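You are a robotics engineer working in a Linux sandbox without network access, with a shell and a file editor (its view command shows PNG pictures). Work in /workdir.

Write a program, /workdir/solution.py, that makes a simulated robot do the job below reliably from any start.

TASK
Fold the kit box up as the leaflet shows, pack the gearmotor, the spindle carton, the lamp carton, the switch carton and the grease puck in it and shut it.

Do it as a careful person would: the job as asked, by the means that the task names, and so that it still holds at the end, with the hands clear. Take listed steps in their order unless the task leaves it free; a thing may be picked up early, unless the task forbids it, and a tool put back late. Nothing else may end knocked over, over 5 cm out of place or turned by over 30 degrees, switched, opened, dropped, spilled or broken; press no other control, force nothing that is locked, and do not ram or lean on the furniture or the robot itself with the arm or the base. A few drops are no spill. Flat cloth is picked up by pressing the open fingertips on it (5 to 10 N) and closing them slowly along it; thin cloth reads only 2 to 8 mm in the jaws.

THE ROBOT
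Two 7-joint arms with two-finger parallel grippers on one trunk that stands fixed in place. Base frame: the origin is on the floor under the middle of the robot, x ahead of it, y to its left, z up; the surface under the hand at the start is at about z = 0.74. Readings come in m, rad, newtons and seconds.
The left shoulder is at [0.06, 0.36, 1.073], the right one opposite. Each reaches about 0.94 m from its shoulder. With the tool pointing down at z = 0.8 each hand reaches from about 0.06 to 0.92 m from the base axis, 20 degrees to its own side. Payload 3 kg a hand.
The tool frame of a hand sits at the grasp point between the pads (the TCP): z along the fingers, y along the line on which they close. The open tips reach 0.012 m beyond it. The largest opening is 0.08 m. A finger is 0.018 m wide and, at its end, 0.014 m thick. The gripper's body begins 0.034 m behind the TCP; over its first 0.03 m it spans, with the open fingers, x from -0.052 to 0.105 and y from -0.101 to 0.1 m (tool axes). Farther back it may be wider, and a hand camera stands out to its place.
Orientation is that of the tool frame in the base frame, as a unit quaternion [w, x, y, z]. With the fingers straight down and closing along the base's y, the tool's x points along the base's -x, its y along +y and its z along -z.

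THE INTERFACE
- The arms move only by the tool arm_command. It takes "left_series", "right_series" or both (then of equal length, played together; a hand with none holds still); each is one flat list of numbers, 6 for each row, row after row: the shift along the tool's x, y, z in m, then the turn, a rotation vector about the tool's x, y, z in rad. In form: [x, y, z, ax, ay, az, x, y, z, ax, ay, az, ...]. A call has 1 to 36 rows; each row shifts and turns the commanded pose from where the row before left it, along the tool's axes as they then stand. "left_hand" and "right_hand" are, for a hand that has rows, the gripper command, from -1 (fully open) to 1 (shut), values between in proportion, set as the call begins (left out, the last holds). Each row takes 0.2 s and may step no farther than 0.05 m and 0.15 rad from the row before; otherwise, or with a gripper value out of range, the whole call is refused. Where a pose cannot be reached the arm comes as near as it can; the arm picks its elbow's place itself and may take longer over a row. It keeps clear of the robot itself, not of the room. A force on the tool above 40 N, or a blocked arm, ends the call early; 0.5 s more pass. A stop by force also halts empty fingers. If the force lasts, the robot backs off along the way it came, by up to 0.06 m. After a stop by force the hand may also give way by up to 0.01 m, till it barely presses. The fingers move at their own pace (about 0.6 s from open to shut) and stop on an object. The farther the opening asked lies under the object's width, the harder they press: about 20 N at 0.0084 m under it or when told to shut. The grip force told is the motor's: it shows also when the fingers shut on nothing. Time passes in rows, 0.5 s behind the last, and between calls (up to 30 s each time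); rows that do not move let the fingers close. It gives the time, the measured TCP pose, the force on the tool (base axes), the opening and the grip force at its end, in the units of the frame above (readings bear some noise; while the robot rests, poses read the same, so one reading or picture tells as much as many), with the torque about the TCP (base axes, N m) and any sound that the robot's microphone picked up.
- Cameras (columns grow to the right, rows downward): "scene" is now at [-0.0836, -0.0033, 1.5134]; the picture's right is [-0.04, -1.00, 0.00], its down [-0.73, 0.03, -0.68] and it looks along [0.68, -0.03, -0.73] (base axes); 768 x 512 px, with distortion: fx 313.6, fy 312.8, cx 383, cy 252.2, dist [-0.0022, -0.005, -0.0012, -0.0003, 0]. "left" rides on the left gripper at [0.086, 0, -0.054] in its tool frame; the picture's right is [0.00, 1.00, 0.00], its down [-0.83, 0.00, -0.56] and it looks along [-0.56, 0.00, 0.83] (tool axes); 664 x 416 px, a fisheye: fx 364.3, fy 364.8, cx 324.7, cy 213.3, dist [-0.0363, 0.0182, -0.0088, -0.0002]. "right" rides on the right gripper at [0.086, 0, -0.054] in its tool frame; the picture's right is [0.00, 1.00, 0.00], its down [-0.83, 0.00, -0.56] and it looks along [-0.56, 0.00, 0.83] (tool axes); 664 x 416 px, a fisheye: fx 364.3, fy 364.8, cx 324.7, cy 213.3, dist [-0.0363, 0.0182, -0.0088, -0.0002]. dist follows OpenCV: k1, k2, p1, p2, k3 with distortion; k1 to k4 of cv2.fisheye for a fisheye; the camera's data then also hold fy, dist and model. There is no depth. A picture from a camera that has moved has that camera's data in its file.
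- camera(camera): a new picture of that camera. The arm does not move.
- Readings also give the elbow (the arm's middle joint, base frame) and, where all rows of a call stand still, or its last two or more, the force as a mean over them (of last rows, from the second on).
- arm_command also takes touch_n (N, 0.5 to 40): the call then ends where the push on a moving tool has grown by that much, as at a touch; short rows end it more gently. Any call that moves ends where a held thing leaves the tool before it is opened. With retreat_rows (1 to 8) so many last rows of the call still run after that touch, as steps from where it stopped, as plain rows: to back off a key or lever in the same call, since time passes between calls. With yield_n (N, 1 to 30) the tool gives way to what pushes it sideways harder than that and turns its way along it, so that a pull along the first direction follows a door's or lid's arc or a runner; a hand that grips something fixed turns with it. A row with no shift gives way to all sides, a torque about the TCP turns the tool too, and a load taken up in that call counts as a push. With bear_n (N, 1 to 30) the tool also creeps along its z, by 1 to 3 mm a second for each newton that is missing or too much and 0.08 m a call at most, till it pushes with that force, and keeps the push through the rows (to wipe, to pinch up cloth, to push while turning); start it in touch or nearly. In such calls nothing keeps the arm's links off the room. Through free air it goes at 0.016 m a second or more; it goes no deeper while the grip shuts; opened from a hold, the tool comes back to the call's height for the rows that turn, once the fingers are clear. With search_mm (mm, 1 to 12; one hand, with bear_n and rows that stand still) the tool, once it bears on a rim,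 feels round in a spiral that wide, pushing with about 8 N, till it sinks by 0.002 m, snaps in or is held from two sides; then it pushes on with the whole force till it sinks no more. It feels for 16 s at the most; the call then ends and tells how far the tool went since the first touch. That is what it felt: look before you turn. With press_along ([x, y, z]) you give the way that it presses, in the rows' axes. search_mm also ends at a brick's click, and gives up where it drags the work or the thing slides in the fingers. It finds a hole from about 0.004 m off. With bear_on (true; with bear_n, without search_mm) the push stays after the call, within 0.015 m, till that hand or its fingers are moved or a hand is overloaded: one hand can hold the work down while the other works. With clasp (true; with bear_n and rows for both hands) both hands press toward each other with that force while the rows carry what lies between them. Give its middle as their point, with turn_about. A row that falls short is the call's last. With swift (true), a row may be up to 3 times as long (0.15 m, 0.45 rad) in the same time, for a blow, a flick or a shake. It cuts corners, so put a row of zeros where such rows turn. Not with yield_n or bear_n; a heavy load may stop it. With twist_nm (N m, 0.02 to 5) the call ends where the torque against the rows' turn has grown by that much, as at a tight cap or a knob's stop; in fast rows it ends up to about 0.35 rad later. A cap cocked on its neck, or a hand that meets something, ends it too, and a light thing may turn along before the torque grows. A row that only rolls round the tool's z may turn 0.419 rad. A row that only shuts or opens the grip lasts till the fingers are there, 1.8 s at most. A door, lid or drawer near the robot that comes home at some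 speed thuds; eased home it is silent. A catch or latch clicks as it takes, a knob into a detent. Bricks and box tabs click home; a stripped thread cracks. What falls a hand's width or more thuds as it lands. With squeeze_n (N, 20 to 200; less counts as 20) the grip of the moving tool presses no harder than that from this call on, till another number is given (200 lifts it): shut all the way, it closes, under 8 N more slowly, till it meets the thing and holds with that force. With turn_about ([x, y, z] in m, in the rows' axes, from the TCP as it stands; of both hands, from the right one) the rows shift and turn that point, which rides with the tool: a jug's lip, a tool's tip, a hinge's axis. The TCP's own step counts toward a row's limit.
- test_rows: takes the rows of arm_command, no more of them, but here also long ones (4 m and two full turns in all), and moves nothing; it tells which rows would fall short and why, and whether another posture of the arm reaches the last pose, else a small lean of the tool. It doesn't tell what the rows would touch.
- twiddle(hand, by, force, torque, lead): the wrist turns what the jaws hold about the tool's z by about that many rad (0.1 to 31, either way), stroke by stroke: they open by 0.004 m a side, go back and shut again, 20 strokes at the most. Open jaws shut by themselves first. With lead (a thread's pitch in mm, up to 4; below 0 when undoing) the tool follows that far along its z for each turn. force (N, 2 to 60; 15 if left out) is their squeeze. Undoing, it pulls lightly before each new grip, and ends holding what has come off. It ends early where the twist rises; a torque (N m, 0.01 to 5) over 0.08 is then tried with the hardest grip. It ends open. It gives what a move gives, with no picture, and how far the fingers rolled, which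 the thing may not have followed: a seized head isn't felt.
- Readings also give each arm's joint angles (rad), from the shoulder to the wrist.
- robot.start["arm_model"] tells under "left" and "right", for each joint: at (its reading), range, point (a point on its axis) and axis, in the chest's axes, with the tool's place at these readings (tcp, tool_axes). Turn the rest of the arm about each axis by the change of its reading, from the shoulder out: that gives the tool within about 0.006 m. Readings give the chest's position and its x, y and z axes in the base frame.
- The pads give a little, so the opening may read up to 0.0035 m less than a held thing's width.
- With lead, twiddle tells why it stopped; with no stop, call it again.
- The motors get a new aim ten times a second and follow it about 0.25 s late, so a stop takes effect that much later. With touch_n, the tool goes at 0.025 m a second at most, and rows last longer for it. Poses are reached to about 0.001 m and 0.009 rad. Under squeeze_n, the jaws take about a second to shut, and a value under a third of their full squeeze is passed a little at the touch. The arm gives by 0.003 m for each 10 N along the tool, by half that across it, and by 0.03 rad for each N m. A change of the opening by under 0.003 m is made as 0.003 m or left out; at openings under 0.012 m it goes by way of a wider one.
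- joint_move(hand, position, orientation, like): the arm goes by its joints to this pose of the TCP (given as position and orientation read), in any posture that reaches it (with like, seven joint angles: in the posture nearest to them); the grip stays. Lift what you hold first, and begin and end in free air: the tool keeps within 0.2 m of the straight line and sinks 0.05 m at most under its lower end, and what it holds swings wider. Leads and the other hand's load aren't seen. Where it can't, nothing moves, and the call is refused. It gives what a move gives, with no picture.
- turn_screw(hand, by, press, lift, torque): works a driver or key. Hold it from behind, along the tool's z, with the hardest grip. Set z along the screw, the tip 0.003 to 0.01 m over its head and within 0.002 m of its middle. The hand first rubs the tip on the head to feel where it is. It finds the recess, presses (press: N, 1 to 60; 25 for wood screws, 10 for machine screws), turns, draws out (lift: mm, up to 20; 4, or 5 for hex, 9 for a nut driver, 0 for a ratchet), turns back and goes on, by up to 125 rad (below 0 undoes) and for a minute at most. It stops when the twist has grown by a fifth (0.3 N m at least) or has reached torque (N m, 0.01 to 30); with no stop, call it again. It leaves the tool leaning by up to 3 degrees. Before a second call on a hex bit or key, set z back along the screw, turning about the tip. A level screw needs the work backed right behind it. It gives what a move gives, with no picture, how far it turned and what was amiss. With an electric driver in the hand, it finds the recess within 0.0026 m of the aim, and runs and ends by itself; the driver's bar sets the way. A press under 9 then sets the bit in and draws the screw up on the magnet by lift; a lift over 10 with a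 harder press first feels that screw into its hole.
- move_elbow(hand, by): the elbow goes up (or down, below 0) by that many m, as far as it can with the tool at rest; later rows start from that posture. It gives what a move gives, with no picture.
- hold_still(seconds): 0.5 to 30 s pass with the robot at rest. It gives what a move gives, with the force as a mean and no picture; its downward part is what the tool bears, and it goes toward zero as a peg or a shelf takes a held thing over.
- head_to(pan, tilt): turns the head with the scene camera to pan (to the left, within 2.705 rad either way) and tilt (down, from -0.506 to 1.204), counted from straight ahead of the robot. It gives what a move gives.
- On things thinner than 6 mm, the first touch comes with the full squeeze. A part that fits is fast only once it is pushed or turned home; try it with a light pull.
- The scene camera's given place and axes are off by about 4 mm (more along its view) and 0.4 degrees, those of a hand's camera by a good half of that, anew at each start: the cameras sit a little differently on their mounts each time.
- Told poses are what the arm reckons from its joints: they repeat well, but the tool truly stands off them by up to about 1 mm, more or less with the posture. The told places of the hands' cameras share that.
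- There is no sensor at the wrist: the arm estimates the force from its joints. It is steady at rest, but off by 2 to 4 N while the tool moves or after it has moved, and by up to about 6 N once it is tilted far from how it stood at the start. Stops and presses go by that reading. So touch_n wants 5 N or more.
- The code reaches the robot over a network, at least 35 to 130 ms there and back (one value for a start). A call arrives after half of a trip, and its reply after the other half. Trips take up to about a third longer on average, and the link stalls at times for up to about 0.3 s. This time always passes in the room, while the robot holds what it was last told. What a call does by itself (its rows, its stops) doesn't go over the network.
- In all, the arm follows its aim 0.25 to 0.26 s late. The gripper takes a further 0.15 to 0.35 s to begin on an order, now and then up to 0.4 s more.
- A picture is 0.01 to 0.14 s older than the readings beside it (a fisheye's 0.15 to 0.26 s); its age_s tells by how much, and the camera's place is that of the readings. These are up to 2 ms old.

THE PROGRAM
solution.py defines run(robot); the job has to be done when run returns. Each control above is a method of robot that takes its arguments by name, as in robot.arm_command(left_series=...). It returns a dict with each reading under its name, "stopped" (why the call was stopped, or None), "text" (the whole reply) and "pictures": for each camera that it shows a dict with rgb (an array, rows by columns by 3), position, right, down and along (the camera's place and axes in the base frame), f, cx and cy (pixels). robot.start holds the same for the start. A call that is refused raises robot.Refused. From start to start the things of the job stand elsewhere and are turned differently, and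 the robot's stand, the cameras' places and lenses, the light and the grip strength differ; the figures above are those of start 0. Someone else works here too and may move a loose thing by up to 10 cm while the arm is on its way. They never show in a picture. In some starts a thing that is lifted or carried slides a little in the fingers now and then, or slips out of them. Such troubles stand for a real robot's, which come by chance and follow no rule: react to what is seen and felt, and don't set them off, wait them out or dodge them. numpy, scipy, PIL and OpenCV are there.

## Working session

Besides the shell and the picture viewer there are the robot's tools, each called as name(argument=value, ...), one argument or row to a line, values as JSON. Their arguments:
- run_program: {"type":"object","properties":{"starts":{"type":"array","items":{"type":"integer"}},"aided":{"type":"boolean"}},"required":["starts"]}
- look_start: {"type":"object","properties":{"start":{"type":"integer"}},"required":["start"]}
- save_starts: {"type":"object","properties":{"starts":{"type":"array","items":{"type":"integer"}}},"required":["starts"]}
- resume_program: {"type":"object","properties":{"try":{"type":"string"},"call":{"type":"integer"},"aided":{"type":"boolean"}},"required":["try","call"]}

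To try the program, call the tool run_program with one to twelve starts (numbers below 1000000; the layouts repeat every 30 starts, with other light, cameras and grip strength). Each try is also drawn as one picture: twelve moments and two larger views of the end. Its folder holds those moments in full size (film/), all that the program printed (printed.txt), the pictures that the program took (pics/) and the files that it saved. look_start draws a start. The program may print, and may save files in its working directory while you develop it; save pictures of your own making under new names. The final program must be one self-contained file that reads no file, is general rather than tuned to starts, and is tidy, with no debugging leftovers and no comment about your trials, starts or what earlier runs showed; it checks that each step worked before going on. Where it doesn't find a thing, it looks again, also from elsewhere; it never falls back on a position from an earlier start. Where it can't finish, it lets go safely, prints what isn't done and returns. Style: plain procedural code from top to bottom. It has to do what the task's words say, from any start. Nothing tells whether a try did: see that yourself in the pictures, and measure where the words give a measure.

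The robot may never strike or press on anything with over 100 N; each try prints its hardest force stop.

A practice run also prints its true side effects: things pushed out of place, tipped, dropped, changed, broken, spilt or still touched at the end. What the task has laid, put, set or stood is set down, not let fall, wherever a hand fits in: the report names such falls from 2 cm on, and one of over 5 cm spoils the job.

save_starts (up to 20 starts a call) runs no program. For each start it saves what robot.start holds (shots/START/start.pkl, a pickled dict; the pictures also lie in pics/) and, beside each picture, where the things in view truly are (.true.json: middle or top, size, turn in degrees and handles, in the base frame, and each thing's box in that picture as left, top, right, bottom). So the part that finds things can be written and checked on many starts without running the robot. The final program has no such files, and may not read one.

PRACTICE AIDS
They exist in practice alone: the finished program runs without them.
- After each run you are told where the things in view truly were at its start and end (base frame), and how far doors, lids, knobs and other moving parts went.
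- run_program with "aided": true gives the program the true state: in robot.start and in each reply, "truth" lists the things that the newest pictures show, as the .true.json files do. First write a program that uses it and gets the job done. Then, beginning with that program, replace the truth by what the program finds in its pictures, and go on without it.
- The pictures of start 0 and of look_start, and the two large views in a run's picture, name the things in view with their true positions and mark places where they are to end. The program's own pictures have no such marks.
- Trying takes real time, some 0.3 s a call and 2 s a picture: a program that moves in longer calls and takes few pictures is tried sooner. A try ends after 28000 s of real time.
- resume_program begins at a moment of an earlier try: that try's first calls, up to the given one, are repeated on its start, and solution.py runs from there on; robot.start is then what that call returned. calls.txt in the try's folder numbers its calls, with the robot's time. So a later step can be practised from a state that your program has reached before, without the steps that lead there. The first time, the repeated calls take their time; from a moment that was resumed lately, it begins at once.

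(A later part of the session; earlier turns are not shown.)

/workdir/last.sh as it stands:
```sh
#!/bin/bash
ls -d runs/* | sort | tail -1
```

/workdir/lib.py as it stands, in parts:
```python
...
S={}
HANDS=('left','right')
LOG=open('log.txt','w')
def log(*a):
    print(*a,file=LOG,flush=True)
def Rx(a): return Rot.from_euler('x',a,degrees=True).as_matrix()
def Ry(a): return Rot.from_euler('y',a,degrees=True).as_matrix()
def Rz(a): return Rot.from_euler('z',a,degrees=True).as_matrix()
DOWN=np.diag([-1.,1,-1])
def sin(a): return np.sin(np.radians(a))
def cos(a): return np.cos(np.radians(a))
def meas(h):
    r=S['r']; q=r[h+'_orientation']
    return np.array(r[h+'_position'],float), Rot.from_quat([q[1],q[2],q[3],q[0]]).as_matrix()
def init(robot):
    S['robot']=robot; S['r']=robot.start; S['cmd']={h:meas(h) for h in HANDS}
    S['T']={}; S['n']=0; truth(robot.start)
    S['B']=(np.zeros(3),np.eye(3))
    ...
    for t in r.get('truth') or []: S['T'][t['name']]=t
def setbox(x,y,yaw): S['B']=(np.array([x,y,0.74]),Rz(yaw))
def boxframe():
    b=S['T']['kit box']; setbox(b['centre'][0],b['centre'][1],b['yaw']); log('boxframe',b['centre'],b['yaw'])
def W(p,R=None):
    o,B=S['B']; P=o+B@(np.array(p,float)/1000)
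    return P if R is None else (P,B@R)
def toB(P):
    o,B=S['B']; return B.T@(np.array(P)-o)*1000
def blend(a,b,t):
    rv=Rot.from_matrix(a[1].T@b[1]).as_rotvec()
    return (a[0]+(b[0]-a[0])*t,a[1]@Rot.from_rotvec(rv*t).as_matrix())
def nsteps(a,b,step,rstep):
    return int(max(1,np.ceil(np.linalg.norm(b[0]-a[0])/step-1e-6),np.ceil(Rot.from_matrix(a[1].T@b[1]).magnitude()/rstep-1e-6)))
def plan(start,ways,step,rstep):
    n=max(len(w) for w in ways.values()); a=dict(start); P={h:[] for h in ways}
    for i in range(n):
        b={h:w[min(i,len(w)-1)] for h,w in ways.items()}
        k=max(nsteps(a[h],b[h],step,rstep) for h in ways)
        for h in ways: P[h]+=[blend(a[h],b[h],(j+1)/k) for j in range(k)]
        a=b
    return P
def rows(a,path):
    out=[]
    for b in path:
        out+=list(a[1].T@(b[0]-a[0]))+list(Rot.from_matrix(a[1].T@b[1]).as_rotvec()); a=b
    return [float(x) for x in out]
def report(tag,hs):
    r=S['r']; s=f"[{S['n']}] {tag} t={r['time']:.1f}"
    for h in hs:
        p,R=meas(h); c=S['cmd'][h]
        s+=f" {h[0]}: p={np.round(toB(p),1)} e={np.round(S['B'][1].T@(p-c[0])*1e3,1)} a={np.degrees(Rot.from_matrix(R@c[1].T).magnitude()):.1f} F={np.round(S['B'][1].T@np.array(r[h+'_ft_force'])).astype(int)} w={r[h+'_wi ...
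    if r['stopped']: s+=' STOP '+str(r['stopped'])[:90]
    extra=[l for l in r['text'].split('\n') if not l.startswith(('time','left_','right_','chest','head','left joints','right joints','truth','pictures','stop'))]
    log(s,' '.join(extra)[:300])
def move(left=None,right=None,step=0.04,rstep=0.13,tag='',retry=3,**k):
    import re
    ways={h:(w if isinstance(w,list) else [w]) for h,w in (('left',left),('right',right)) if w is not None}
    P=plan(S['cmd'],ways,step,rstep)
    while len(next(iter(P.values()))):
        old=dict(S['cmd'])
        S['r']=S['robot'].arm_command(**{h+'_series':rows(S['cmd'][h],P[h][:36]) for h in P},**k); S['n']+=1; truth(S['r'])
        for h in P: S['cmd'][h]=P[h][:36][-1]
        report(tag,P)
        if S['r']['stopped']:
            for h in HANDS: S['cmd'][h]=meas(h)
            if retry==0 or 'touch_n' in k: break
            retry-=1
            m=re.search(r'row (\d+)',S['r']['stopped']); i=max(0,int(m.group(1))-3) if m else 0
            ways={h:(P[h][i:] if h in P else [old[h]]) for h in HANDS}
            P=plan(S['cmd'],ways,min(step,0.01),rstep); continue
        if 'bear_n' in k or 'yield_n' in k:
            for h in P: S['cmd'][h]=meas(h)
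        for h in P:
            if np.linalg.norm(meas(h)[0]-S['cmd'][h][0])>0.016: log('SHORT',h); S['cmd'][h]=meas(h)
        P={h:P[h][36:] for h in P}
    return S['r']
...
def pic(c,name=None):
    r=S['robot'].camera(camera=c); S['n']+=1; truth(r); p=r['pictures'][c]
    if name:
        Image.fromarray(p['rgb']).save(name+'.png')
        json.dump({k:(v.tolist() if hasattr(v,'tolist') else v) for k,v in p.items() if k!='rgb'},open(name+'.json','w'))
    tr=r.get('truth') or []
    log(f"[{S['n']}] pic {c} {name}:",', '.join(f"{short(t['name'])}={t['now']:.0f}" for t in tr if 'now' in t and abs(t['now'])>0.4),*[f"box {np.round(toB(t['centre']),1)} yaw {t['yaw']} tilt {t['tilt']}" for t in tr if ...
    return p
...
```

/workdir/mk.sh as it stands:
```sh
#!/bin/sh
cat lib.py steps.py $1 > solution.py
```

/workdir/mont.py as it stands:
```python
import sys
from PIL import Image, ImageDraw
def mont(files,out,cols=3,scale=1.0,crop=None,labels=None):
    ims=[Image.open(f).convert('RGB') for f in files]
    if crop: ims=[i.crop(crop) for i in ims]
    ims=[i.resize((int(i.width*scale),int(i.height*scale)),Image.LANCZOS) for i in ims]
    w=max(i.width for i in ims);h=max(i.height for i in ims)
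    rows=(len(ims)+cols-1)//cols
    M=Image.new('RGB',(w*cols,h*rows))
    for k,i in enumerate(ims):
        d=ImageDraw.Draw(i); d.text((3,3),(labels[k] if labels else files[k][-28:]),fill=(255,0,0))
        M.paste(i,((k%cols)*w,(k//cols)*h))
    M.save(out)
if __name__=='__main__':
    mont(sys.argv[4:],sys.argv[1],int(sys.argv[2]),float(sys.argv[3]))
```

```bash
cd /workdir && python3 - <<'E'
s=open('lib.py').read()
a=s.index("def setbox"); b=s.index("def blend")
s=s[:a]+'''def setbox(x,y,yaw):
    flip=cos(yaw)<0
    S['B']=(np.array([x,y,0.74]),Rz(yaw)@np.diag([-1. if flip else 1,1,1])); S['flip']=flip
    S['F'],S['L']=('left','right') if flip else ('right','left')
def boxframe():
    b=S['T']['kit box']; setbox(b['centre'][0],b['centre'][1],b['yaw']); log('boxframe',b['centre'],b['yaw'])
def W(p,R=None):
    o,B=S['B']; P=o+B@(np.array(p,float)/1000)
    return P if R is None else (P,B@R@np.diag([1,np.linalg.det(B),1]))
def toB(P):
    o,B=S['B']; return B.T@(np.array(P)-o)*1000
def ori(yaw,lx=0,ly=0): return Ry(lx)@Rx(-ly)@Rz(yaw)@DOWN
def yaw_of(h,R):
    y=R[:,1]; a=np.degrees(np.arctan2(-y[0],y[1]))
    return (a+120)%360-120 if h=='right' else (a+240)%360-240
def via(h,a,b):
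    ya,yb=yaw_of(h,a[1]),yaw_of(h,b[1])
    return ((a[0]+b[0])/2,Rz((ya+yb)/2)@DOWN) if abs(ya-yb)>100 else blend(a,b,0.5)
def travel(zs=110,**k):
    goal={h:k.pop(h) for h in HANDS if h in k}; ways={}
    for h,b in goal.items():
        a=S['cmd'][h]; z=0.74+zs/1000
        a1=(np.r_[a[0][:2],max(a[0][2],z)],a[1]); b1=(np.r_[b[0][:2],max(b[0][2],z)],b[1])
        ways[h]=[a1,via(h,a1,b1),b1,b]
    return move(**ways,**k)
'''+s[b:]
open('lib.py','w').write(s)
E
cat > steps.py <<'E'
def tip(out,across,z,d,yaw,lean=0):
    """pose with the finger's leading bottom edge (x-face) at out along direction d (deg), leaning outward"""
    u=np.array([cos(d),sin(d),0]); v=np.array([-sin(d),cos(d),0])
    R=Rot.from_rotvec(np.radians(lean)*v).as_matrix()@ori(yaw)
    x=R[:,0]*(-1 if R[:,0]@u>0 else 1)
    a=np.array([0,across,0]) if abs(u[0])>0.5 else np.array([across,0,0])
    return W(u*out+a+np.array([0,0,z])-9*x-12*R[:,2],R)
def tipnow(h,d):
    p,R=meas(h); B=S['B'][1]; u=B@np.array([cos(d),sin(d),0]); x=R[:,0]*(-1 if R[:,0]@u>0 else 1)
    q=toB(p+0.009*x+0.012*R[:,2]); return q[0]*cos(d)+q[1]*sin(d),q[2]
def outyaw(h,d):
    y=(d-180)%360
    return (y if y<=200 else y-360) if h==S['F'] else (y-360 if y>=160 else y)
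def lift_edge(p,h,d,hinge,L,across,hp,hR,to=65,lean=-6):
    yaw=outyaw(p,d); u=np.array([cos(d),sin(d),0])
    zh=3+12*-hR[2,2]+9*abs(hR[2,0])
    def hold(s,z): return W(np.array([hp[0],hp[1],z])+u*s,hR)
    P=lambda o,z,l=lean: tip(o,across,z,d,yaw,l)
    e=hinge+L
    travel(**{p:P(e+5,8),h:hold(0,zh+6)},**{p+'_hand':1,h+'_hand':-1})
    move(**{p:P(e+5,-1.2),h:hold(0,zh-8.5)},step=0.003,tag='hold')
    z0=tipnow(p,d)[1]; zc=z0+0.7
    move(**{p:[P(e+5,zc+1),P(e+4,zc),P(e-2,zc)],h:[hold(0,zh-8.5),hold(0,zh-8.5),hold(3,zh-8.5)]},step=0.003,tag='catch')
    zc-=tipnow(p,d)[1]-z0-0.4
    move(**{p:P(e-6,zc),h:hold(7,zh-8.5)},step=0.003,tag='catch')
    o,z=tipnow(p,d); dz=zc-z-(z-z0-0.4); log('edge',o-e,'z0',z0,'z',z,'dz',dz)
    def T(th):
        R=np.interp(th,[30,60],[6,4.5]); T=np.interp(th,[0,10],[0,2.6])
        return P(o-L+(L-R)*cos(th)-T*sin(th),z0+0.4+dz+(L-R)*sin(th)+T*cos(th),lean*max(0,1-th/50))
    move(**{p:[T(a) for a in range(0,to+1,5)]},step=0.005,tag='lift')
    pic(p)
    move(**{p:[P(o-L+(L+8)*cos(to),(L+8)*sin(to),0),P(o-L+(L+8)*cos(to),70,0)]},step=0.01,tag='back')
    move(**{h:[hold(0,zh+5),hold(0,70)]},step=0.01); pic(p); pic(h)
def overfold(far,near,hinge,L,y,to,th0=28):
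    D={far:(0,0),near:(180,25)}
    def P(h,o,z): return tip(o,y,z,D[h][0],outyaw(h,D[h][0]),D[h][1])
    def U(h,th):
        tilt=D[h][1]
        if th<90-tilt: o,z=hinge+L*cos(th)+1.5*sin(th)-10*sin(tilt),1.5+L*sin(th)-1.5*cos(th)-10*cos(tilt)
        else: o,z=hinge+(L-10)*cos(th)+1.5*sin(th),1.5+(L-10)*sin(th)-1.5*cos(th)
        T=np.interp(th,[th0,60],[0,2.5]); R=np.interp(th,[th0,45,110,140],[-5,3,3,1])
        return P(h,o-T*sin(th)-R*cos(th),z+T*cos(th)-R*sin(th))
    travel(**{h:P(h,hinge+L+6,12) for h in D},left_hand=1,right_hand=1)
    last=th0
    for th in (60,90,120,to):
        move(**{h:[U(h,a) for a in list(range(last,th,5))+[th]] for h in D},step=0.006,tag=f'over{th}'); last=th
        pic('left'); pic('right')
    S['robot'].hold_still(seconds=5); S['n']+=1
    move(**{h:[U(h,a) for a in range(to,99,-10)]+[P(h,hinge+25,42),P(h,hinge+30,60)] for h in D},step=0.01,tag='back')
    pic('left'); pic('right')
def sides():
    F,L=S['F'],S['L']
    lift_edge(F,L,0,96.5,48,0,(-35,0),ori(0,-12)); boxframe()
    lift_edge(L,F,180,96.5,48,0,(35,0),ori(180,12)); boxframe()
    overfold(F,L,96.5,48,0,141)
E
cat > e3.py <<'E'
def run(robot):
    init(robot); boxframe()
    sides()
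    pic('scene','s')
E
./mk.sh e3.py
```

```text
(no output)
```

run_program(
  starts=[4],
  aided=true,
)

```text
start 4: the program ran to its end; ended at 88 s after 49 calls; force stops 0; side effects: none; picture: runs/027_start4/film.png
truly, at the start (base frame, m): kit box middle [0.568, -0.111, 0.741], turned 3.0 degrees; gearmotor middle [0.458, 0.394, 0.756], turned -148.0 degrees; kit box inside top [0.568, -0.11, 0.743], turned 3.0 degrees; spindle carton middle [0.526, -0.386, 0.757], turned -97.0 degrees; lamp carton middle [0.575, -0.473, 0.756], turned -122.0 degrees; switch carton middle [0.801, -0.406, 0.751], turned 125.0 degrees; grease puck middle [0.662, 0.34, 0.755], turned 50.0 degrees; kit box left front ear middle [0.453, -0.244, 0.741], turned to -0.0 degrees (shut 90.0, open 0.0); kit box inner wall middle [0.576, -0.291, 0.741], turned to 0.0 degrees (shut 90.0, open 0.0); kit box wall top middle [0.575, -0.264, 0.741], turned to 0.0 degrees (shut 90.0, open 0.0); kit box front wall middle [0.574, -0.237, 0.741], turned to -0.0 degrees (shut 90.0, open 0.0); kit box left back ear middle [0.441, 0.008, 0.741], turned to 0.0 degrees (shut 90.0, open 0.0); kit box left lid wing middle [0.445, 0.133, 0.741], turned to 0.0 degrees (shut 90.0, open 0.0); kit box left side middle [0.447, -0.117, 0.741], turned to 0.0 degrees (shut 90.0, open 0.0); kit box back wall middle [0.562, 0.014, 0.741], turned to -0.0 degrees (shut 90.0, open 0.0); kit box lid middle [0.556, 0.135, 0.741], turned to 0.0 degrees (shut 90.0, open 0.0)
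truly, at the end (base frame, m): kit box middle [0.559, -0.117, 0.741], turned 2.0 degrees; gearmotor middle [0.458, 0.394, 0.756], turned -148.0 degrees; kit box inside top [0.559, -0.116, 0.743], turned 2.0 degrees; spindle carton middle [0.526, -0.386, 0.757], turned -97.0 degrees; lamp carton middle [0.575, -0.473, 0.756], turned -122.0 degrees; switch carton middle [0.801, -0.406, 0.751], turned 125.0 degrees; grease puck middle [0.662, 0.34, 0.755], turned 50.0 degrees; kit box left side middle [0.439, -0.122, 0.742], turned to 0.0 degrees (shut 90.0, open 0.0); kit box right side middle [0.68, -0.113, 0.742], turned to 0.1 degrees (shut 90.0, open 0.0); kit box left back ear middle [0.434, 0.003, 0.742], turned to 0.3 degrees (shut 90.0, open 0.0); kit box right back ear middle [0.675, 0.012, 0.742], turned to 0.4 degrees (shut 90.0, open 0.0); kit box left front ear middle [0.444, -0.249, 0.742], turned to 0.1 degrees (shut 90.0, open 0.0); kit box right front ear middle [0.685, -0.24, 0.742], turned to 0.0 degrees (shut 90.0, open 0.0); kit box back wall middle [0.554, 0.008, 0.741], turned to 0.0 degrees (shut 90.0, open 0.0); kit box front wall middle [0.564, -0.243, 0.742], turned to 0.0 degrees (shut 90.0, open 0.0); kit box wall top middle [0.565, -0.27, 0.742], turned to -0.0 degrees (shut 90.0, open 0.0)
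truly, parts that move: kit box left front ear turns from 90 (shut) to 0 (open) degrees: -0 at the start, -0 to 0.1 on the way, 0.1 at the end; kit box inner wall turns from 90 (shut) to 0 (open) degrees: 0 at the start, 0 to 0 on the way, 0 at the end; kit box wall top turns from 90 (shut) to 0 (open) degrees: 0 at the start, 0 to 0 on the way, -0 at the end; kit box front wall turns from 90 (shut) to 0 (open) degrees: -0 at the start, -0 to -0 on the way, 0 at the end; kit box left back ear turns from 90 (shut) to 0 (open) degrees: 0 at the start, 0 to 0.3 on the way, 0.3 at the end; kit box left lid wing turns from 90 (shut) to 0 (open) degrees: 0 at the start, 0 to 0 on the way, 0 at the end; kit box left side turns from 90 (shut) to 0 (open) degrees: 0 at the start, -0.1 to 0.1 on the way, 0 at the end; kit box back wall turns from 90 (shut) to 0 (open) degrees: -0 at the start, -0 to 0.1 on the way, 0 at the end
```

```bash
cd /workdir && cat $(./last.sh)/log.txt | cut -c1-260
```

```text
boxframe [0.568, -0.111, 0.741] 3.0
[1]  t=6.3 l: p=[-76.   59.6 181.3] e=[-41.   59.6 158.7] a=4.3 F=[1 1 0] w=79.9 r: p=[ 74.1 -67.1 161.6] e=[-83.1 -67.1 140.7] a=56.6 F=[1 1 2] w=0.0 left hand out of reach, approached as far as the arm can: row 19 (row 19: the arm would meet the other arm; s
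SHORT left
SHORT right
[2] hold t=14.1 l: p=[-52.9  26.3  83. ] e=[-0.3  0.8  0.7] a=0.6 F=[ 1  0 -1] w=79.9 r: p=[122.  -28.9  77.1] e=[ 0.4 -0.2  1.2] a=0.1 F=[1 1 2] w=0.0 
[3] hold t=20.9 l: p=[-42.3  12.9  40.1] e=[-7.3 12.9 32. ] a=0.5 F=[1 0 0] w=79.9 r: p=[157.5   0.1  12.7] e=[0.3 0.1 1. ] a=0.5 F=[2 1 2] w=0.0 
SHORT left
[4] catch t=24.4 l: p=[-41.1  11.5  37. ] e=[-9.1 11.5 28.9] a=0.5 F=[0 0 0] w=79.9 r: p=[157.3  -0.3  14.5] e=[ 7.1 -0.3  1.1] a=0.4 F=[1 0 2] w=0.0 STOP stopped in row 15 (left hand): the arm was blocked (arm near the other arm); the commanded 
[5] catch t=27.8 l: p=[-34.5   0.4  16.9] e=[-2.5  0.4  8.8] a=0.1 F=[0 0 0] w=79.9 r: p=[156.   -0.4  13.7] e=[ 5.8 -0.4  0.3] a=0.2 F=[1 2 1] w=0.0 STOP stopped in row 13 (left hand): the arm was blocked (hand on something outside); the comman the left wrist
[6] catch t=29.3 l: p=[-34.5   0.1  16.9] e=[-2.5  0.1  8.8] a=0.1 F=[0 0 1] w=79.9 r: p=[155.9  -0.1  13.2] e=[ 5.7 -0.1 -0.2] a=0.2 F=[3 2 3] w=0.0 STOP stopped in row 5 (left hand): the arm was blocked (hand on something outside); the command the left wrist
[7] catch t=30.8 l: p=[-34.5  -0.6  17. ] e=[-2.5 -0.6  8.9] a=0.1 F=[0 1 1] w=79.9 r: p=[156.1  -0.9  13.5] e=[ 5.9 -0.9  0.1] a=0.2 F=[2 2 2] w=0.0 STOP stopped in row 5 (left hand): the arm was blocked (hand on something outside); the command the left wrist
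[8] catch t=31.6 l: p=[-34.3  -0.5  17.1] e=[-6.3 -0.5  9. ] a=0.1 F=[0 0 0] w=79.9 r: p=[156.   -0.7  12.9] e=[ 9.8 -0.7 -0. ] a=0.2 F=[2 0 1] w=0.0 STOP stopped in row 1 (left hand): the arm was blocked (hand on the other arm); the commanded p 
[9] catch t=32.4 l: p=[-34.3  -0.4  17.1] e=[-6.3 -0.4  9. ] a=0.1 F=[0 0 0] w=79.9 r: p=[156.   -0.7  12.9] e=[ 9.8 -0.7 -0. ] a=0.2 F=[2 0 1] w=0.0 STOP stopped in row 1 (left hand): the arm was blocked (hand on something outside); the command 
[10] catch t=33.2 l: p=[-34.4  -0.5  17.1] e=[-6.4 -0.5  9. ] a=0.1 F=[0 0 0] w=79.9 r: p=[156.   -0.7  12.9] e=[ 9.8 -0.7 -0. ] a=0.2 F=[2 0 1] w=0.0 STOP stopped in row 1 (left hand): the arm was blocked (hand on something outside); the command 
[11] catch t=34.0 l: p=[-34.4  -0.5  17.1] e=[-6.4 -0.5  9. ] a=0.1 F=[0 0 0] w=79.9 r: p=[156.   -0.7  12.9] e=[ 9.8 -0.7 -0. ] a=0.2 F=[2 0 1] w=0.0 STOP stopped in row 1 (left hand): the arm was blocked (hand on something outside); the command 
edge 3.826715818336993 z0 -0.21648347691805012 z -0.0012607374758610843 dz 0.254331781673499
[12] lift t=37.6 r: p=[130.1  -1.4  53.3] e=[ 4.8 -1.4  0.3] a=0.4 F=[1 2 1] w=0.0 
[13] pic right None:  box [ 2.7 -5.2  1. ] yaw 3.0 tilt 0
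[14] back t=39.2 r: p=[138.2  -1.   81.7] e=[ 5.2 -1.  -0.3] a=0.4 F=[0 3 2] w=0.0 
[15]  t=41.1 l: p=[-35.7   0.4  70.4] e=[-0.7  0.4  0.4] a=0.2 F=[ 1  1 -1] w=79.9 
[16] pic right None:  box [ 2.7 -5.2  1. ] yaw 3.0 tilt 0
[17] pic left None:  box [ 2.7 -5.2  1. ] yaw 3.0 tilt 0
boxframe [0.571, -0.116, 0.741] 3.0
[18]  t=42.7 l: p=[-38.3   5.   95.4] e=[118.9   5.   74.5] a=18.1 F=[0 1 0] w=0.0 r: p=[135.2   4.1 109.7] e=[100.2   4.1  87.1] a=12.2 F=[2 1 0] w=79.5 left hand out of reach, approached as far as the arm can: row 1 (row 1: the arm would meet the other arm; 
SHORT left
SHORT right
[19] hold t=50.5 l: p=[-125.2    1.9   33.2] e=[ 0.5  0.5 -0.7] a=0.2 F=[0 0 0] w=0.0 r: p=[62.  -0.1 35.2] e=[ 0.4 -1.2  0.1] a=0.3 F=[0 1 1] w=79.5 
[20] hold t=53.8 l: p=[-153.3   -0.1   16. ] e=[ 3.9 -0.1  4.3] a=0.4 F=[5 2 9] w=0.0 r: p=[38.9 -0.7 16. ] e=[ 3.9 -0.7  7.9] a=0.8 F=[ 6  0 17] w=79.5 
[21] catch t=56.0 l: p=[-149.7    0.5   16.6] e=[ 0.5  0.5 -0.1] a=0.2 F=[ 0  1 -1] w=0.0 r: p=[35.8 -0.6 16.1] e=[ 3.8 -0.6  8. ] a=0.8 F=[ 6  1 16] w=79.5 
[22] catch t=57.0 l: p=[-149.9    0.4   16.5] e=[-3.7  0.4 -0.1] a=0.2 F=[ 0  1 -1] w=0.0 r: p=[35.6 -0.3 16.2] e=[ 7.6 -0.3  8.1] a=0.8 F=[1 3 2] w=79.5 STOP stopped in row 2 (left hand): the arm was blocked (arm near the other arm); the commanded  
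[23] catch t=58.6 l: p=[-148.5   -0.3   16.7] e=[-2.3 -0.3  0.1] a=0.2 F=[ 0  1 -1] w=0.0 r: p=[34.9 -0.4 16.4] e=[ 6.9 -0.4  8.3] a=1.0 F=[2 2 3] w=79.5 STOP stopped in row 5 (left hand): the arm was blocked (arm near the other arm); the commanded  the left w
[24] catch t=60.2 l: p=[-148.1   -1.4   17.2] e=[-1.9 -1.4  0.6] a=0.2 F=[ 0  1 -1] w=0.0 r: p=[33.8 -1.6 16.1] e=[ 5.8 -1.6  8. ] a=0.8 F=[ 6  4 18] w=79.5 the right forearm leant on something, up to 19 N
edge -4.078544561840204 z0 3.159913419133686 z 4.298727490996356 dz -1.316865427337611
[25] lift t=61.1 l: p=[-147.6   -2.2   17.2] e=[-30.2  -2.2 -37.6] a=6.1 F=[ 0  1 -2] w=0.0 left hand out of reach, approached as far as the arm can: row 1 (row 1: the arm would meet the other arm; short by 0.004 m and 0.0 rad) the right forearm leant on somet
SHORT left
[26] pic left None:  box [-10.1  -1.5   1. ] yaw 2.0 tilt 0
[27] back t=63.0 l: p=[-130.9    1.7   49.2] e=[ -5.8   1.7 -32.8] a=2.1 F=[0 1 0] w=0.0 STOP stopped in row 6 (left hand): the arm was blocked (arm near the other arm); the commanded  the right forearm leant on something, up to 29 N
[28] back t=64.1 l: p=[-132.    -1.1   47.3] e=[ -6.9  -1.1 -34.7] a=2.1 F=[0 0 0] w=0.0 r: p=[31.9 -1.4 15.9] e=[ 3.9 -1.4  7.8] a=0.4 F=[ 4 -2 18] w=79.9 left hand out of reach, approached as far as the arm can: row 2 (row 2: the arm would meet the other arm
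SHORT left
[29]  t=66.2 r: p=[35.7 -0.4 69.6] e=[ 0.7 -0.4 -0.4] a=0.3 F=[-1  0  0] w=79.5 
[30] pic left None:  box [-12.   -0.4   1. ] yaw 2.0 tilt 0
[31] pic right None:  box [-12.   -0.4   1. ] yaw 2.0 tilt 0
boxframe [0.559, -0.117, 0.741] 2.0
[32]  t=68.9 l: p=[-163.3   -0.1   19.4] e=[ 0.4 -0.1  0.3] a=0.4 F=[ 0  0 -1] w=0.0 r: p=[159.8  -0.3  23.4] e=[ 0.3 -0.3 -0.6] a=0.2 F=[1 0 1] w=0.0 
[33] over60 t=71.4 l: p=[-126.8    0.2   39.3] e=[0.4 0.2 0.3] a=0.3 F=[ 1  0 -2] w=0.0 r: p=[127.5  -0.5  42.6] e=[ 0.3 -0.5 -0.4] a=0.2 F=[1 1 1] w=0.0 
[34] pic left None:  box [0. 0. 1.] yaw 2.0 tilt 0
[35] pic right None:  box [0. 0. 1.] yaw 2.0 tilt 0
[36] over90 t=73.7 l: p=[-108.8    0.1   43.5] e=[-0.   0.1 -0.1] a=0.3 F=[0 1 0] w=0.0 r: p=[104.9  -0.2  48.2] e=[ 0.4 -0.2 -0.3] a=0.2 F=[3 1 2] w=0.0 
[37] pic left None:  box [0. 0. 1.] yaw 2.0 tilt 0
[38] pic right None:  box [0. 0. 1.] yaw 2.0 tilt 0
[39] over120 t=76.1 l: p=[-91.4   0.7  38.8] e=[-0.4  0.7 -0.2] a=0.3 F=[0 0 0] w=0.0 r: p=[87.2 -0.  43.2] e=[ 0.4 -0.  -0.7] a=0.2 F=[1 1 1] w=0.0 
[40] pic left None:  box [0. 0. 1.] yaw 2.0 tilt 0
[41] pic right None:  box [0. 0. 1.] yaw 2.0 tilt 0
[42] over141 t=78.2 l: p=[-80.1   0.3  31.8] e=[0.2 0.3 0.7] a=0.3 F=[ 0  0 -1] w=0.0 r: p=[76.4 -0.4 35.7] e=[ 0.3 -0.4 -0.3] a=0.2 F=[1 0 3] w=0.0 
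[43] pic left None:  box [0. 0. 1.] yaw 2.0 tilt 0
[44] pic right None:  box [0. 0. 1.] yaw 2.0 tilt 0
[46] back t=87.0 l: p=[-139.6    0.7   67.2] e=[0.2 0.7 0.1] a=0.3 F=[ 0  1 -2] w=0.0 r: p=[136.1   0.4  71.4] e=[ 0.6  0.4 -0.6] a=0.1 F=[2 1 0] w=0.0 
[47] pic left None:  box [0. 0. 1.] yaw 2.0 tilt 0
[48] pic right None:  box [0. 0. 1.] yaw 2.0 tilt 0
[49] pic scene s:  box [0. 0. 1.] yaw 2.0 tilt 0
```

```bash
cd /workdir
python3 - <<'E'
from mont import mont
import glob
f=sorted(glob.glob('runs/027_start4/film/*'));print(f)
mont(['shots/0/pics/000_scene.png','shots/4/pics/000_scene.png',f[3],f[8]],'v/a.png',2,1.6,(130,20,640,330))
E
```

```text
['runs/027_start4/film/00_0s.png', 'runs/027_start4/film/01_6s.png', 'runs/027_start4/film/02_21s.png', 'runs/027_start4/film/03_28s.png', 'runs/027_start4/film/04_33s.png', 'runs/027_start4/film/05_51s.png', 'runs/027_start4/film/06_56s.png', 'runs/027_start4/film/07_66s.png', 'runs/027_start4/film/08_71s.png', 'runs/027_start4/film/09_76s.png', 'runs/027_start4/film/10_87s.png', 'runs/027_start4/film/11_88s.png']
```

View /workdir/v/a.png

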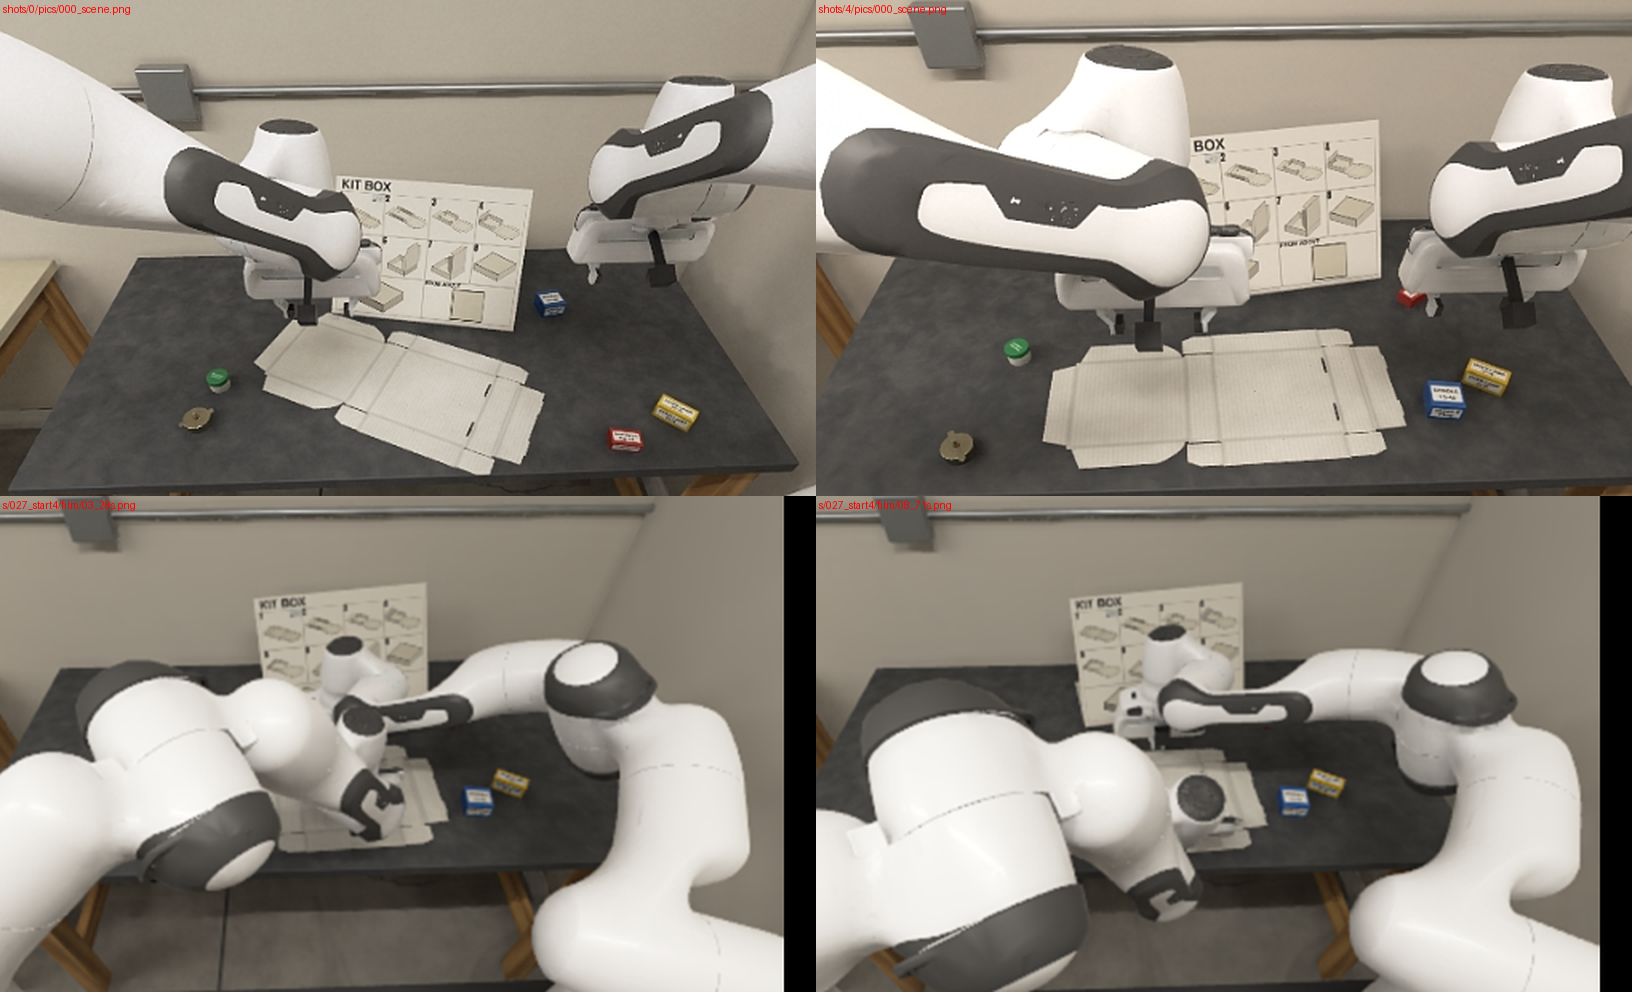

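```bash
cd /workdir && python3 - <<'E'
s=open('lib.py').read()
s=s.replace("    r=S['r']; s=f\"[{S['n']}] {tag}","    r=S['r']; print(json.dumps([S['n'],tag,r['left_joint angles'],r['right_joint angles'],'other arm' in r['text'],r['left_width'],r['right_width']],default=lambda a:a.tolist()),file=JL,flush=True)\n    s=f\"[{S['n']}] {tag}")
s=s.replace("def log(*a):","JL=open('joints.txt','w')\ndef log(*a):")
open('lib.py','w').write(s)
E
cat > e4.py <<'E'
def run(robot):
    init(robot); setbox(0.52,-0.05,0)
    rng=np.random.default_rng(1)
    Z=130
    C=[]
    for far in ('left','right'):
        for (yf,yn,ly,lx,dy) in ((180,0,0,0,0),(180,0,15,0,0),(180,0,15,15,40),(0,0,15,10,60),(90,90,15,0,0),(90,90,20,0,60),(180,0,25,20,80)):
            C.append((far,yf,yn,ly,lx,dy))
    for far,yf,yn,ly,lx,dy in C:
        near='left' if far=='right' else 'right'; sg={'left':1,'right':-1}
        Rf=ori(-sg[far]*yf,0,sg[far]*ly); Rn=ori(-sg[near]*yn,-lx,sg[near]*ly)
        move(**{h:(S['cmd'][h][0]+[0,sg[h]*0.16,0],S['cmd'][h][1]) for h in HANDS},tag='apart')
        travel(**{far:W([130,sg[far]*180,Z],Rf),near:W([-200,sg[near]*180,Z],Rn)},tag='pre')
        move(**{far:W([130,sg[far]*dy/2,Z],Rf),near:W([-200,sg[near]*dy/2,Z],Rn)},tag='set')
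        r=move(**{near:W([70,sg[near]*dy/2,Z],Rn)},step=0.0076,retry=0,tag=f'probe {far} {yf} {yn} {ly} {lx} {dy}')
        S['cmd'][near]=meas(near)
        move(**{near:W([-200,sg[near]*dy/2,Z],Rn)},tag='ret')
    for yl,yr,ly,dx in ((0,0,0,0),(-90,90,0,0),(-90,90,20,0),(0,90,15,0),(0,0,20,0),(0,0,20,100),(-90,90,20,100),(90,-90,20,0),(0,90,25,80)):
        RL=ori(yl,0,ly); RR=ori(yr,0,-ly)
        move(**{h:(S['cmd'][h][0]+[0,sg[h]*0.12,0],S['cmd'][h][1]) for h in HANDS},tag='apart')
        travel(left=W([dx/2,290,Z],RL),right=W([-dx/2,-100,Z],RR),tag='pre')
        move(right=W([-dx/2,0,Z],RR),tag='set')
        move(left=W([dx/2,20,Z],RL),step=0.0076,retry=0,tag=f'probe y {yl} {yr} {ly} {dx}')
        S['cmd']['left']=meas('left')
E
./mk.sh e4.py
```

```text
(no output)
```

run_program(
  starts=[4],
)

```text
start 4: the program crashed; ended at 54 s after 20 calls; force stops 0; side effects: none; picture: runs/028_start4/film.png
truly, at the start (base frame, m): kit box middle [0.568, -0.111, 0.741], turned 3.0 degrees; gearmotor middle [0.458, 0.394, 0.756], turned -148.0 degrees; kit box inside top [0.568, -0.11, 0.743], turned 3.0 degrees; spindle carton middle [0.526, -0.386, 0.757], turned -97.0 degrees; lamp carton middle [0.575, -0.473, 0.756], turned -122.0 degrees; switch carton middle [0.801, -0.406, 0.751], turned 125.0 degrees; grease puck middle [0.662, 0.34, 0.755], turned 50.0 degrees; kit box left front ear middle [0.453, -0.244, 0.741], turned to -0.0 degrees (shut 90.0, open 0.0); kit box inner wall middle [0.576, -0.291, 0.741], turned to 0.0 degrees (shut 90.0, open 0.0); kit box wall top middle [0.575, -0.264, 0.741], turned to 0.0 degrees (shut 90.0, open 0.0); kit box front wall middle [0.574, -0.237, 0.741], turned to -0.0 degrees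 (shut 90.0, open 0.0); kit box left back ear middle [0.441, 0.008, 0.741], turned to 0.0 degrees (shut 90.0, open 0.0); kit box left lid wing middle [0.445, 0.133, 0.741], turned to 0.0 degrees (shut 90.0, open 0.0); kit box left side middle [0.447, -0.117, 0.741], turned to 0.0 degrees (shut 90.0, open 0.0); kit box back wall middle [0.562, 0.014, 0.741], turned to -0.0 degrees (shut 90.0, open 0.0); kit box lid middle [0.556, 0.135, 0.741], turned to 0.0 degrees (shut 90.0, open 0.0)
truly, at the end (base frame, m): kit box middle [0.568, -0.111, 0.741], turned 3.0 degrees; gearmotor middle [0.458, 0.394, 0.756], turned -148.0 degrees; kit box inside top [0.568, -0.11, 0.743], turned 3.0 degrees; spindle carton middle [0.526, -0.386, 0.757], turned -97.0 degrees; lamp carton middle [0.575, -0.473, 0.756], turned -122.0 degrees; switch carton middle [0.801, -0.406, 0.751], turned 125.0 degrees; grease puck middle [0.662, 0.34, 0.755], turned 50.0 degrees; kit box right lid wing middle [0.667, 0.143, 0.741], turned to 0.0 degrees (shut 90.0, open 0.0); kit box right back ear middle [0.682, 0.019, 0.741], turned to 0.0 degrees (shut 90.0, open 0.0); kit box lid middle [0.556, 0.135, 0.741], turned to 0.0 degrees (shut 90.0, open 0.0); kit box back wall middle [0.562, 0.014, 0.741], turned to -0.0 degrees (shut 90.0, open 0.0); kit box left front ear middle [0.453, -0.244, 0.741], turned to -0.0 degrees (shut 90.0, open 0.0); kit box left side middle [0.447, -0.117, 0.741], turned to 0.0 degrees (shut 90.0, open 0.0); kit box lid flap middle [0.55, 0.25, 0.741], turned to 0.0 degrees (shut 90.0, open 0.0); kit box right side middle [0.688, -0.106, 0.741], turned to 0.0 degrees (shut 90.0, open 0.0); kit box left lid wing middle [0.445, 0.133, 0.741], turned to 0.0 degrees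 (shut 90.0, open 0.0)
truly, parts that move: kit box left front ear turns from 90 (shut) to 0 (open) degrees: -0 at the start, -0 to -0 on the way, -0 at the end; kit box inner wall turns from 90 (shut) to 0 (open) degrees: 0 at the start, 0 to 0 on the way, 0 at the end; kit box wall top turns from 90 (shut) to 0 (open) degrees: 0 at the start, 0 to 0 on the way, 0 at the end; kit box front wall turns from 90 (shut) to 0 (open) degrees: -0 at the start, -0 to -0 on the way, -0 at the end; kit box left back ear turns from 90 (shut) to 0 (open) degrees: 0 at the start, 0 to 0 on the way, 0 at the end; kit box left lid wing turns from 90 (shut) to 0 (open) degrees: 0 at the start, 0 to 0 on the way, 0 at the end; kit box left side turns from 90 (shut) to 0 (open) degrees: 0 at the start, 0 to 0 on the way, 0 at the end; kit box back wall turns from 90 (shut) to 0 (open) degrees: -0 at the start, -0 to -0 on the way, -0 at the end
Traceback (most recent call last):
  File "solution.py", line 192, in run
    r=move(**{near:W([70,sg[near]*dy/2,Z],Rn)},step=0.0076,retry=0,tag=f'probe {far} {yf} {yn} {ly} {lx} {dy}')
  File "solution.py", line 84, in move
    S['r']=S['robot'].arm_command(**{h+'_series':rows(S['cmd'][h],P[h][:36]) for h in P},**k); S['n']+=1; truth(S['r'])
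           ~~~~~~~~~~~~~~~~~~~~~~^^^^^^^^^^^^^^^^^^^^^^^^^^^^^^^^^^^^^^^^^^^^^^^^^^^^^^^^^^^^
Refused: row 1 steps farther than a row can; nothing moved
```

```bash
cd /workdir && grep -E 'probe|reach|STOP|leant' $(./last.sh)/log.txt | sed -E 's/e=\[[^]]*\]//g; s/F=\[[^]]*\]//g; s/hand out of reach, approached as far as the arm can//; s/w=79.9//g' | cut -c1-230
```

```text
[4] probe left 180 0 0 0 0 t=13.3 r: p=[-116.1   -0.7  129. ]  a=0.2   right : row 12 (row 12: the arm would meet the other arm; short by 0.007 m and 0.0 rad)
[9] probe left 180 0 15 0 0 t=26.0 r: p=[-54.3   0.8 129.9]  a=0.3   right : row 20 (row 20: the arm would meet the other arm; short by 0.004 m and 0.0 rad)
[12] pre t=32.0 l: p=[130.1 174.5 130.2]  a=0.2   r: p=[-199.5 -168.8  130.2]  a=7.9   right : row 4 (row 4: joint 4 at its end (1 is at the shoulder); short by 0.004 m and 0.052 rad)
[14] probe left 180 0 15 15 40 t=42.1 r: p=[25.5 -9.2 96.9]  a=7.8   right : row 31 (row 31: the arm would meet the other arm; short by 0.005 m and 0.0 rad)
[16] apart t=45.7 l: p=[130.3 135.1 130.1]  a=0.1   r: p=[-199.6 -104.   132. ]  a=0.1   right : row 3 (row 3: the arm would meet the robot's body; short by 0.036 m and 0.0 rad)
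[18] set t=53.2 l: p=[130.2 142.7 129.5]  a=0.2   r: p=[-199.6 -144.   130.1]  a=0.3   right : row 1 (row 1: the arm would meet the robot's body; short by 0.003 m and 0.0 rad)
[19] probe left 0 0 15 10 60 t=54.0 r: p=[-199.5 -143.9  130.2]  a=0.2   right : row 1 (row 1: the arm would meet the robot's body; short by 0.007 m and 0.0 rad)
```

```bash
cd /workdir
python3 - <<'E'
s=open('lib.py').read()
s=s.replace("""        for h in P:
            if np.linalg.norm(meas(h)[0]-S['cmd'][h][0])>0.016: log('SHORT',h); S['cmd'][h]=meas(h)
""","""        if 'out of reach' in S['r']['text']:
            log('SHORT')
            for h in P: S['cmd'][h]=meas(h)
            break
""")
open('lib.py','w').write(s)
s=open('e4.py').read()
s=s.replace("setbox(0.52,-0.05,0)","setbox(0.58,0,0)").replace("[0,sg[h]*0.16,0]","[0,sg[h]*0.10,0]").replace("-200","-170").replace("*180,Z","*130,Z")
open('e4.py','w').write(s)
E
./mk.sh e4.py
```

```text
(no output)
```

run_program(
  starts=[4],
  aided=true,
)

```text
start 4: the program ran to its end; ended at 315 s after 106 calls; force stops 7, the hardest at 52 N; side effects: none; picture: runs/029_start4/film.png
truly, at the start (base frame, m): kit box middle [0.568, -0.111, 0.741], turned 3.0 degrees; gearmotor middle [0.458, 0.394, 0.756], turned -148.0 degrees; kit box inside top [0.568, -0.11, 0.743], turned 3.0 degrees; spindle carton middle [0.526, -0.386, 0.757], turned -97.0 degrees; lamp carton middle [0.575, -0.473, 0.756], turned -122.0 degrees; switch carton middle [0.801, -0.406, 0.751], turned 125.0 degrees; grease puck middle [0.662, 0.34, 0.755], turned 50.0 degrees; kit box left front ear middle [0.453, -0.244, 0.741], turned to -0.0 degrees (shut 90.0, open 0.0); kit box inner wall middle [0.576, -0.291, 0.741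], turned to 0.0 degrees (shut 90.0, open 0.0); kit box wall top middle [0.575, -0.264, 0.741], turned to 0.0 degrees (shut 90.0, open 0.0); kit box front wall middle [0.574, -0.237, 0.741], turned to -0.0 degrees (shut 90.0, open 0.0); kit box left back ear middle [0.441, 0.008, 0.741], turned to 0.0 degrees (shut 90.0, open 0.0); kit box left lid wing middle [0.445, 0.133, 0.741], turned to 0.0 degrees (shut 90.0, open 0.0); kit box left side middle [0.447, -0.117, 0.741], turned to 0.0 degrees (shut 90.0, open 0.0); kit box back wall middle [0.562, 0.014, 0.741], turned to -0.0 degrees (shut 90.0, open 0.0); kit box lid middle [0.556, 0.135, 0.741], turned to 0.0 degrees (shut 90.0, open 0.0)
truly, at the end (base frame, m): kit box middle [0.568, -0.111, 0.741], turned 3.0 degrees; gearmotor middle [0.458, 0.394, 0.756], turned -148.0 degrees; kit box inside top [0.568, -0.11, 0.743], turned 3.0 degrees; spindle carton middle [0.526, -0.386, 0.757], turned -97.0 degrees; lamp carton middle [0.575, -0.473, 0.756], turned -122.0 degrees; switch carton middle [0.801, -0.406, 0.751], turned 125.0 degrees; grease puck middle [0.662, 0.34, 0.755], turned 50.0 degrees; kit box back wall middle [0.562, 0.014, 0.741], turned to -0.0 degrees (shut 90.0, open 0.0); kit box right back ear middle [0.682, 0.019, 0.741], turned to 0.0 degrees (shut 90.0, open 0.0); kit box left back ear middle [0.441, 0.008, 0.741], turned to 0.0 degrees (shut 90.0, open 0.0); kit box right lid wing middle [0.667, 0.143, 0.741], turned to 0.0 degrees (shut 90.0, open 0.0); kit box lid middle [0.556, 0.135, 0.741], turned to 0.0 degrees (shut 90.0, open 0.0); kit box left side middle [0.447, -0.117, 0.741], turned to 0.0 degrees (shut 90.0, open 0.0); kit box right side middle [0.688, -0.106, 0.741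], turned to 0.0 degrees (shut 90.0, open 0.0); kit box left lid wing middle [0.445, 0.133, 0.741], turned to 0.0 degrees (shut 90.0, open 0.0); kit box lid flap middle [0.55, 0.25, 0.741], turned to 0.0 degrees (shut 90.0, open 0.0)
truly, parts that move: kit box left front ear turns from 90 (shut) to 0 (open) degrees: -0 at the start, -0 to -0 on the way, -0 at the end; kit box inner wall turns from 90 (shut) to 0 (open) degrees: 0 at the start, 0 to 0 on the way, 0 at the end; kit box wall top turns from 90 (shut) to 0 (open) degrees: 0 at the start, 0 to 0 on the way, 0 at the end; kit box front wall turns from 90 (shut) to 0 (open) degrees: -0 at the start, -0 to -0 on the way, -0 at the end; kit box left back ear turns from 90 (shut) to 0 (open) degrees: 0 at the start, 0 to 0 on the way, 0 at the end; kit box left lid wing turns from 90 (shut) to 0 (open) degrees: 0 at the start, 0 to 0 on the way, 0 at the end; kit box left side turns from 90 (shut) to 0 (open) degrees: 0 at the start, 0 to 0 on the way, 0 at the end; kit box back wall turns from 90 (shut) to 0 (open) degrees: -0 at the start, -0 to -0 on the way, -0 at the end
```

```bash
cd /workdir && grep -E 'probe|reach|STOP|leant' $(./last.sh)/log.txt | sed -E 's/e=\[[^]]*\]//g; s/F=\[[^]]*\]//g; s/hand out of reach, approached as far as the arm can//; s/w=79.9//g; s/short by.*//; s/row [0-9]+//g' | cut -c1-200
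```

```text
[4] probe left 180 0 0 0 0 t=11.1 r: p=[-132.3   -1.1  129.7]  a=0.1   right :  (: the arm would meet the other arm; 
[9] probe left 180 0 15 0 0 t=20.2 r: p=[-53.8  -0.1 129.3]  a=0.1   right :  (: the arm would meet the other arm; 
[14] probe left 180 0 15 15 40 t=33.4 r: p=[ 68.8 -19.3 128.8]  a=0.3   
[19] probe left 0 0 15 10 60 t=50.9 r: p=[ 38.  -22.5 130.8]  a=6.9   STOP stopped in  (left hand): the force on the tool passed its limit at 42 N (the reading right :  (: the arm would meet the other
[24] probe left 90 90 15 0 0 t=62.9 r: p=[-67.1   1.9 130.7]  a=0.6   right :  (: the arm would meet the other arm; 
[29] probe left 90 90 20 0 60 t=75.9 r: p=[ 72.2 -30.9 129.4]  a=0.6   
[34] probe left 180 0 25 20 80 t=91.5 r: p=[ 67.7 -41.  129.4]  a=0.4   
[39] probe right 180 0 0 0 0 t=105.0 l: p=[-104.    -0.9  127.3]  a=0.3   left :  (: the arm would meet the other arm; 
[44] probe right 180 0 15 0 0 t=115.1 l: p=[-35.5   0.8 129.9]  a=0.3   left :  (: the arm would meet the other arm; 
[49] probe right 180 0 15 15 40 t=129.3 l: p=[ 68.1  19.1 128.4]  a=0.4   
[54] probe right 0 0 15 10 60 t=147.9 l: p=[ 39.   20.2 131. ]  a=7.4   STOP stopped in  (right hand): the force on the tool passed its limit at 46 N (the readin 
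[59] probe right 90 90 15 0 0 t=161.1 l: p=[-65.   -2.7 131.1]  a=1.0   left :  (: the arm would meet the other arm; 
[64] probe right 90 90 20 0 60 t=173.4 l: p=[ 74.9  33.2 126.8]  a=1.9   
[69] probe right 180 0 25 20 80 t=190.7 l: p=[ 68.7  40.5 129. ]  a=0.3   
[74] probe y 0 0 0 0 t=208.7 l: p=[  4.1 174.5 128.7]  a=5.2   STOP stopped in  (left hand): the force on the tool passed its limit at 46 N (the reading 
[78] probe y -90 90 0 0 t=221.1 l: p=[  1.9 101.6 128.3]  a=0.1   left :  (: the arm would meet the other arm; 
[82] probe y -90 90 20 0 t=233.5 l: p=[  4.1  43.  127.6]  a=3.3   STOP stopped in  (left hand): the force on the tool passed its limit at 48 N (the reading 
[86] probe y 0 90 15 0 t=246.3 l: p=[  6.6  97.4 128.6]  a=3.7   STOP stopped in  (left hand): the force on the tool passed its limit at 49 N (the reading 
[90] probe y 0 0 20 0 t=258.3 l: p=[  5.7 133.7 130.7]  a=3.8   STOP stopped in  (left hand): the force on the tool passed its limit at 44 N (the reading 
[94] probe y 0 0 20 100 t=270.1 l: p=[ 55.4  36.  130. ]  a=5.4   
[98] probe y -90 90 20 100 t=284.2 l: p=[ 49.5  18.2 124.9]  a=2.0   
[102] probe y 90 -90 20 0 t=298.4 l: p=[ -1.3 121.4 135.5]  a=6.3   STOP stopped in  (left hand): the force on the tool passed its limit at 52 N (the reading 
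[106] probe y 0 90 25 80 t=315.0 l: p=[ 45.3  36.  125.4]  a=2.3   
```

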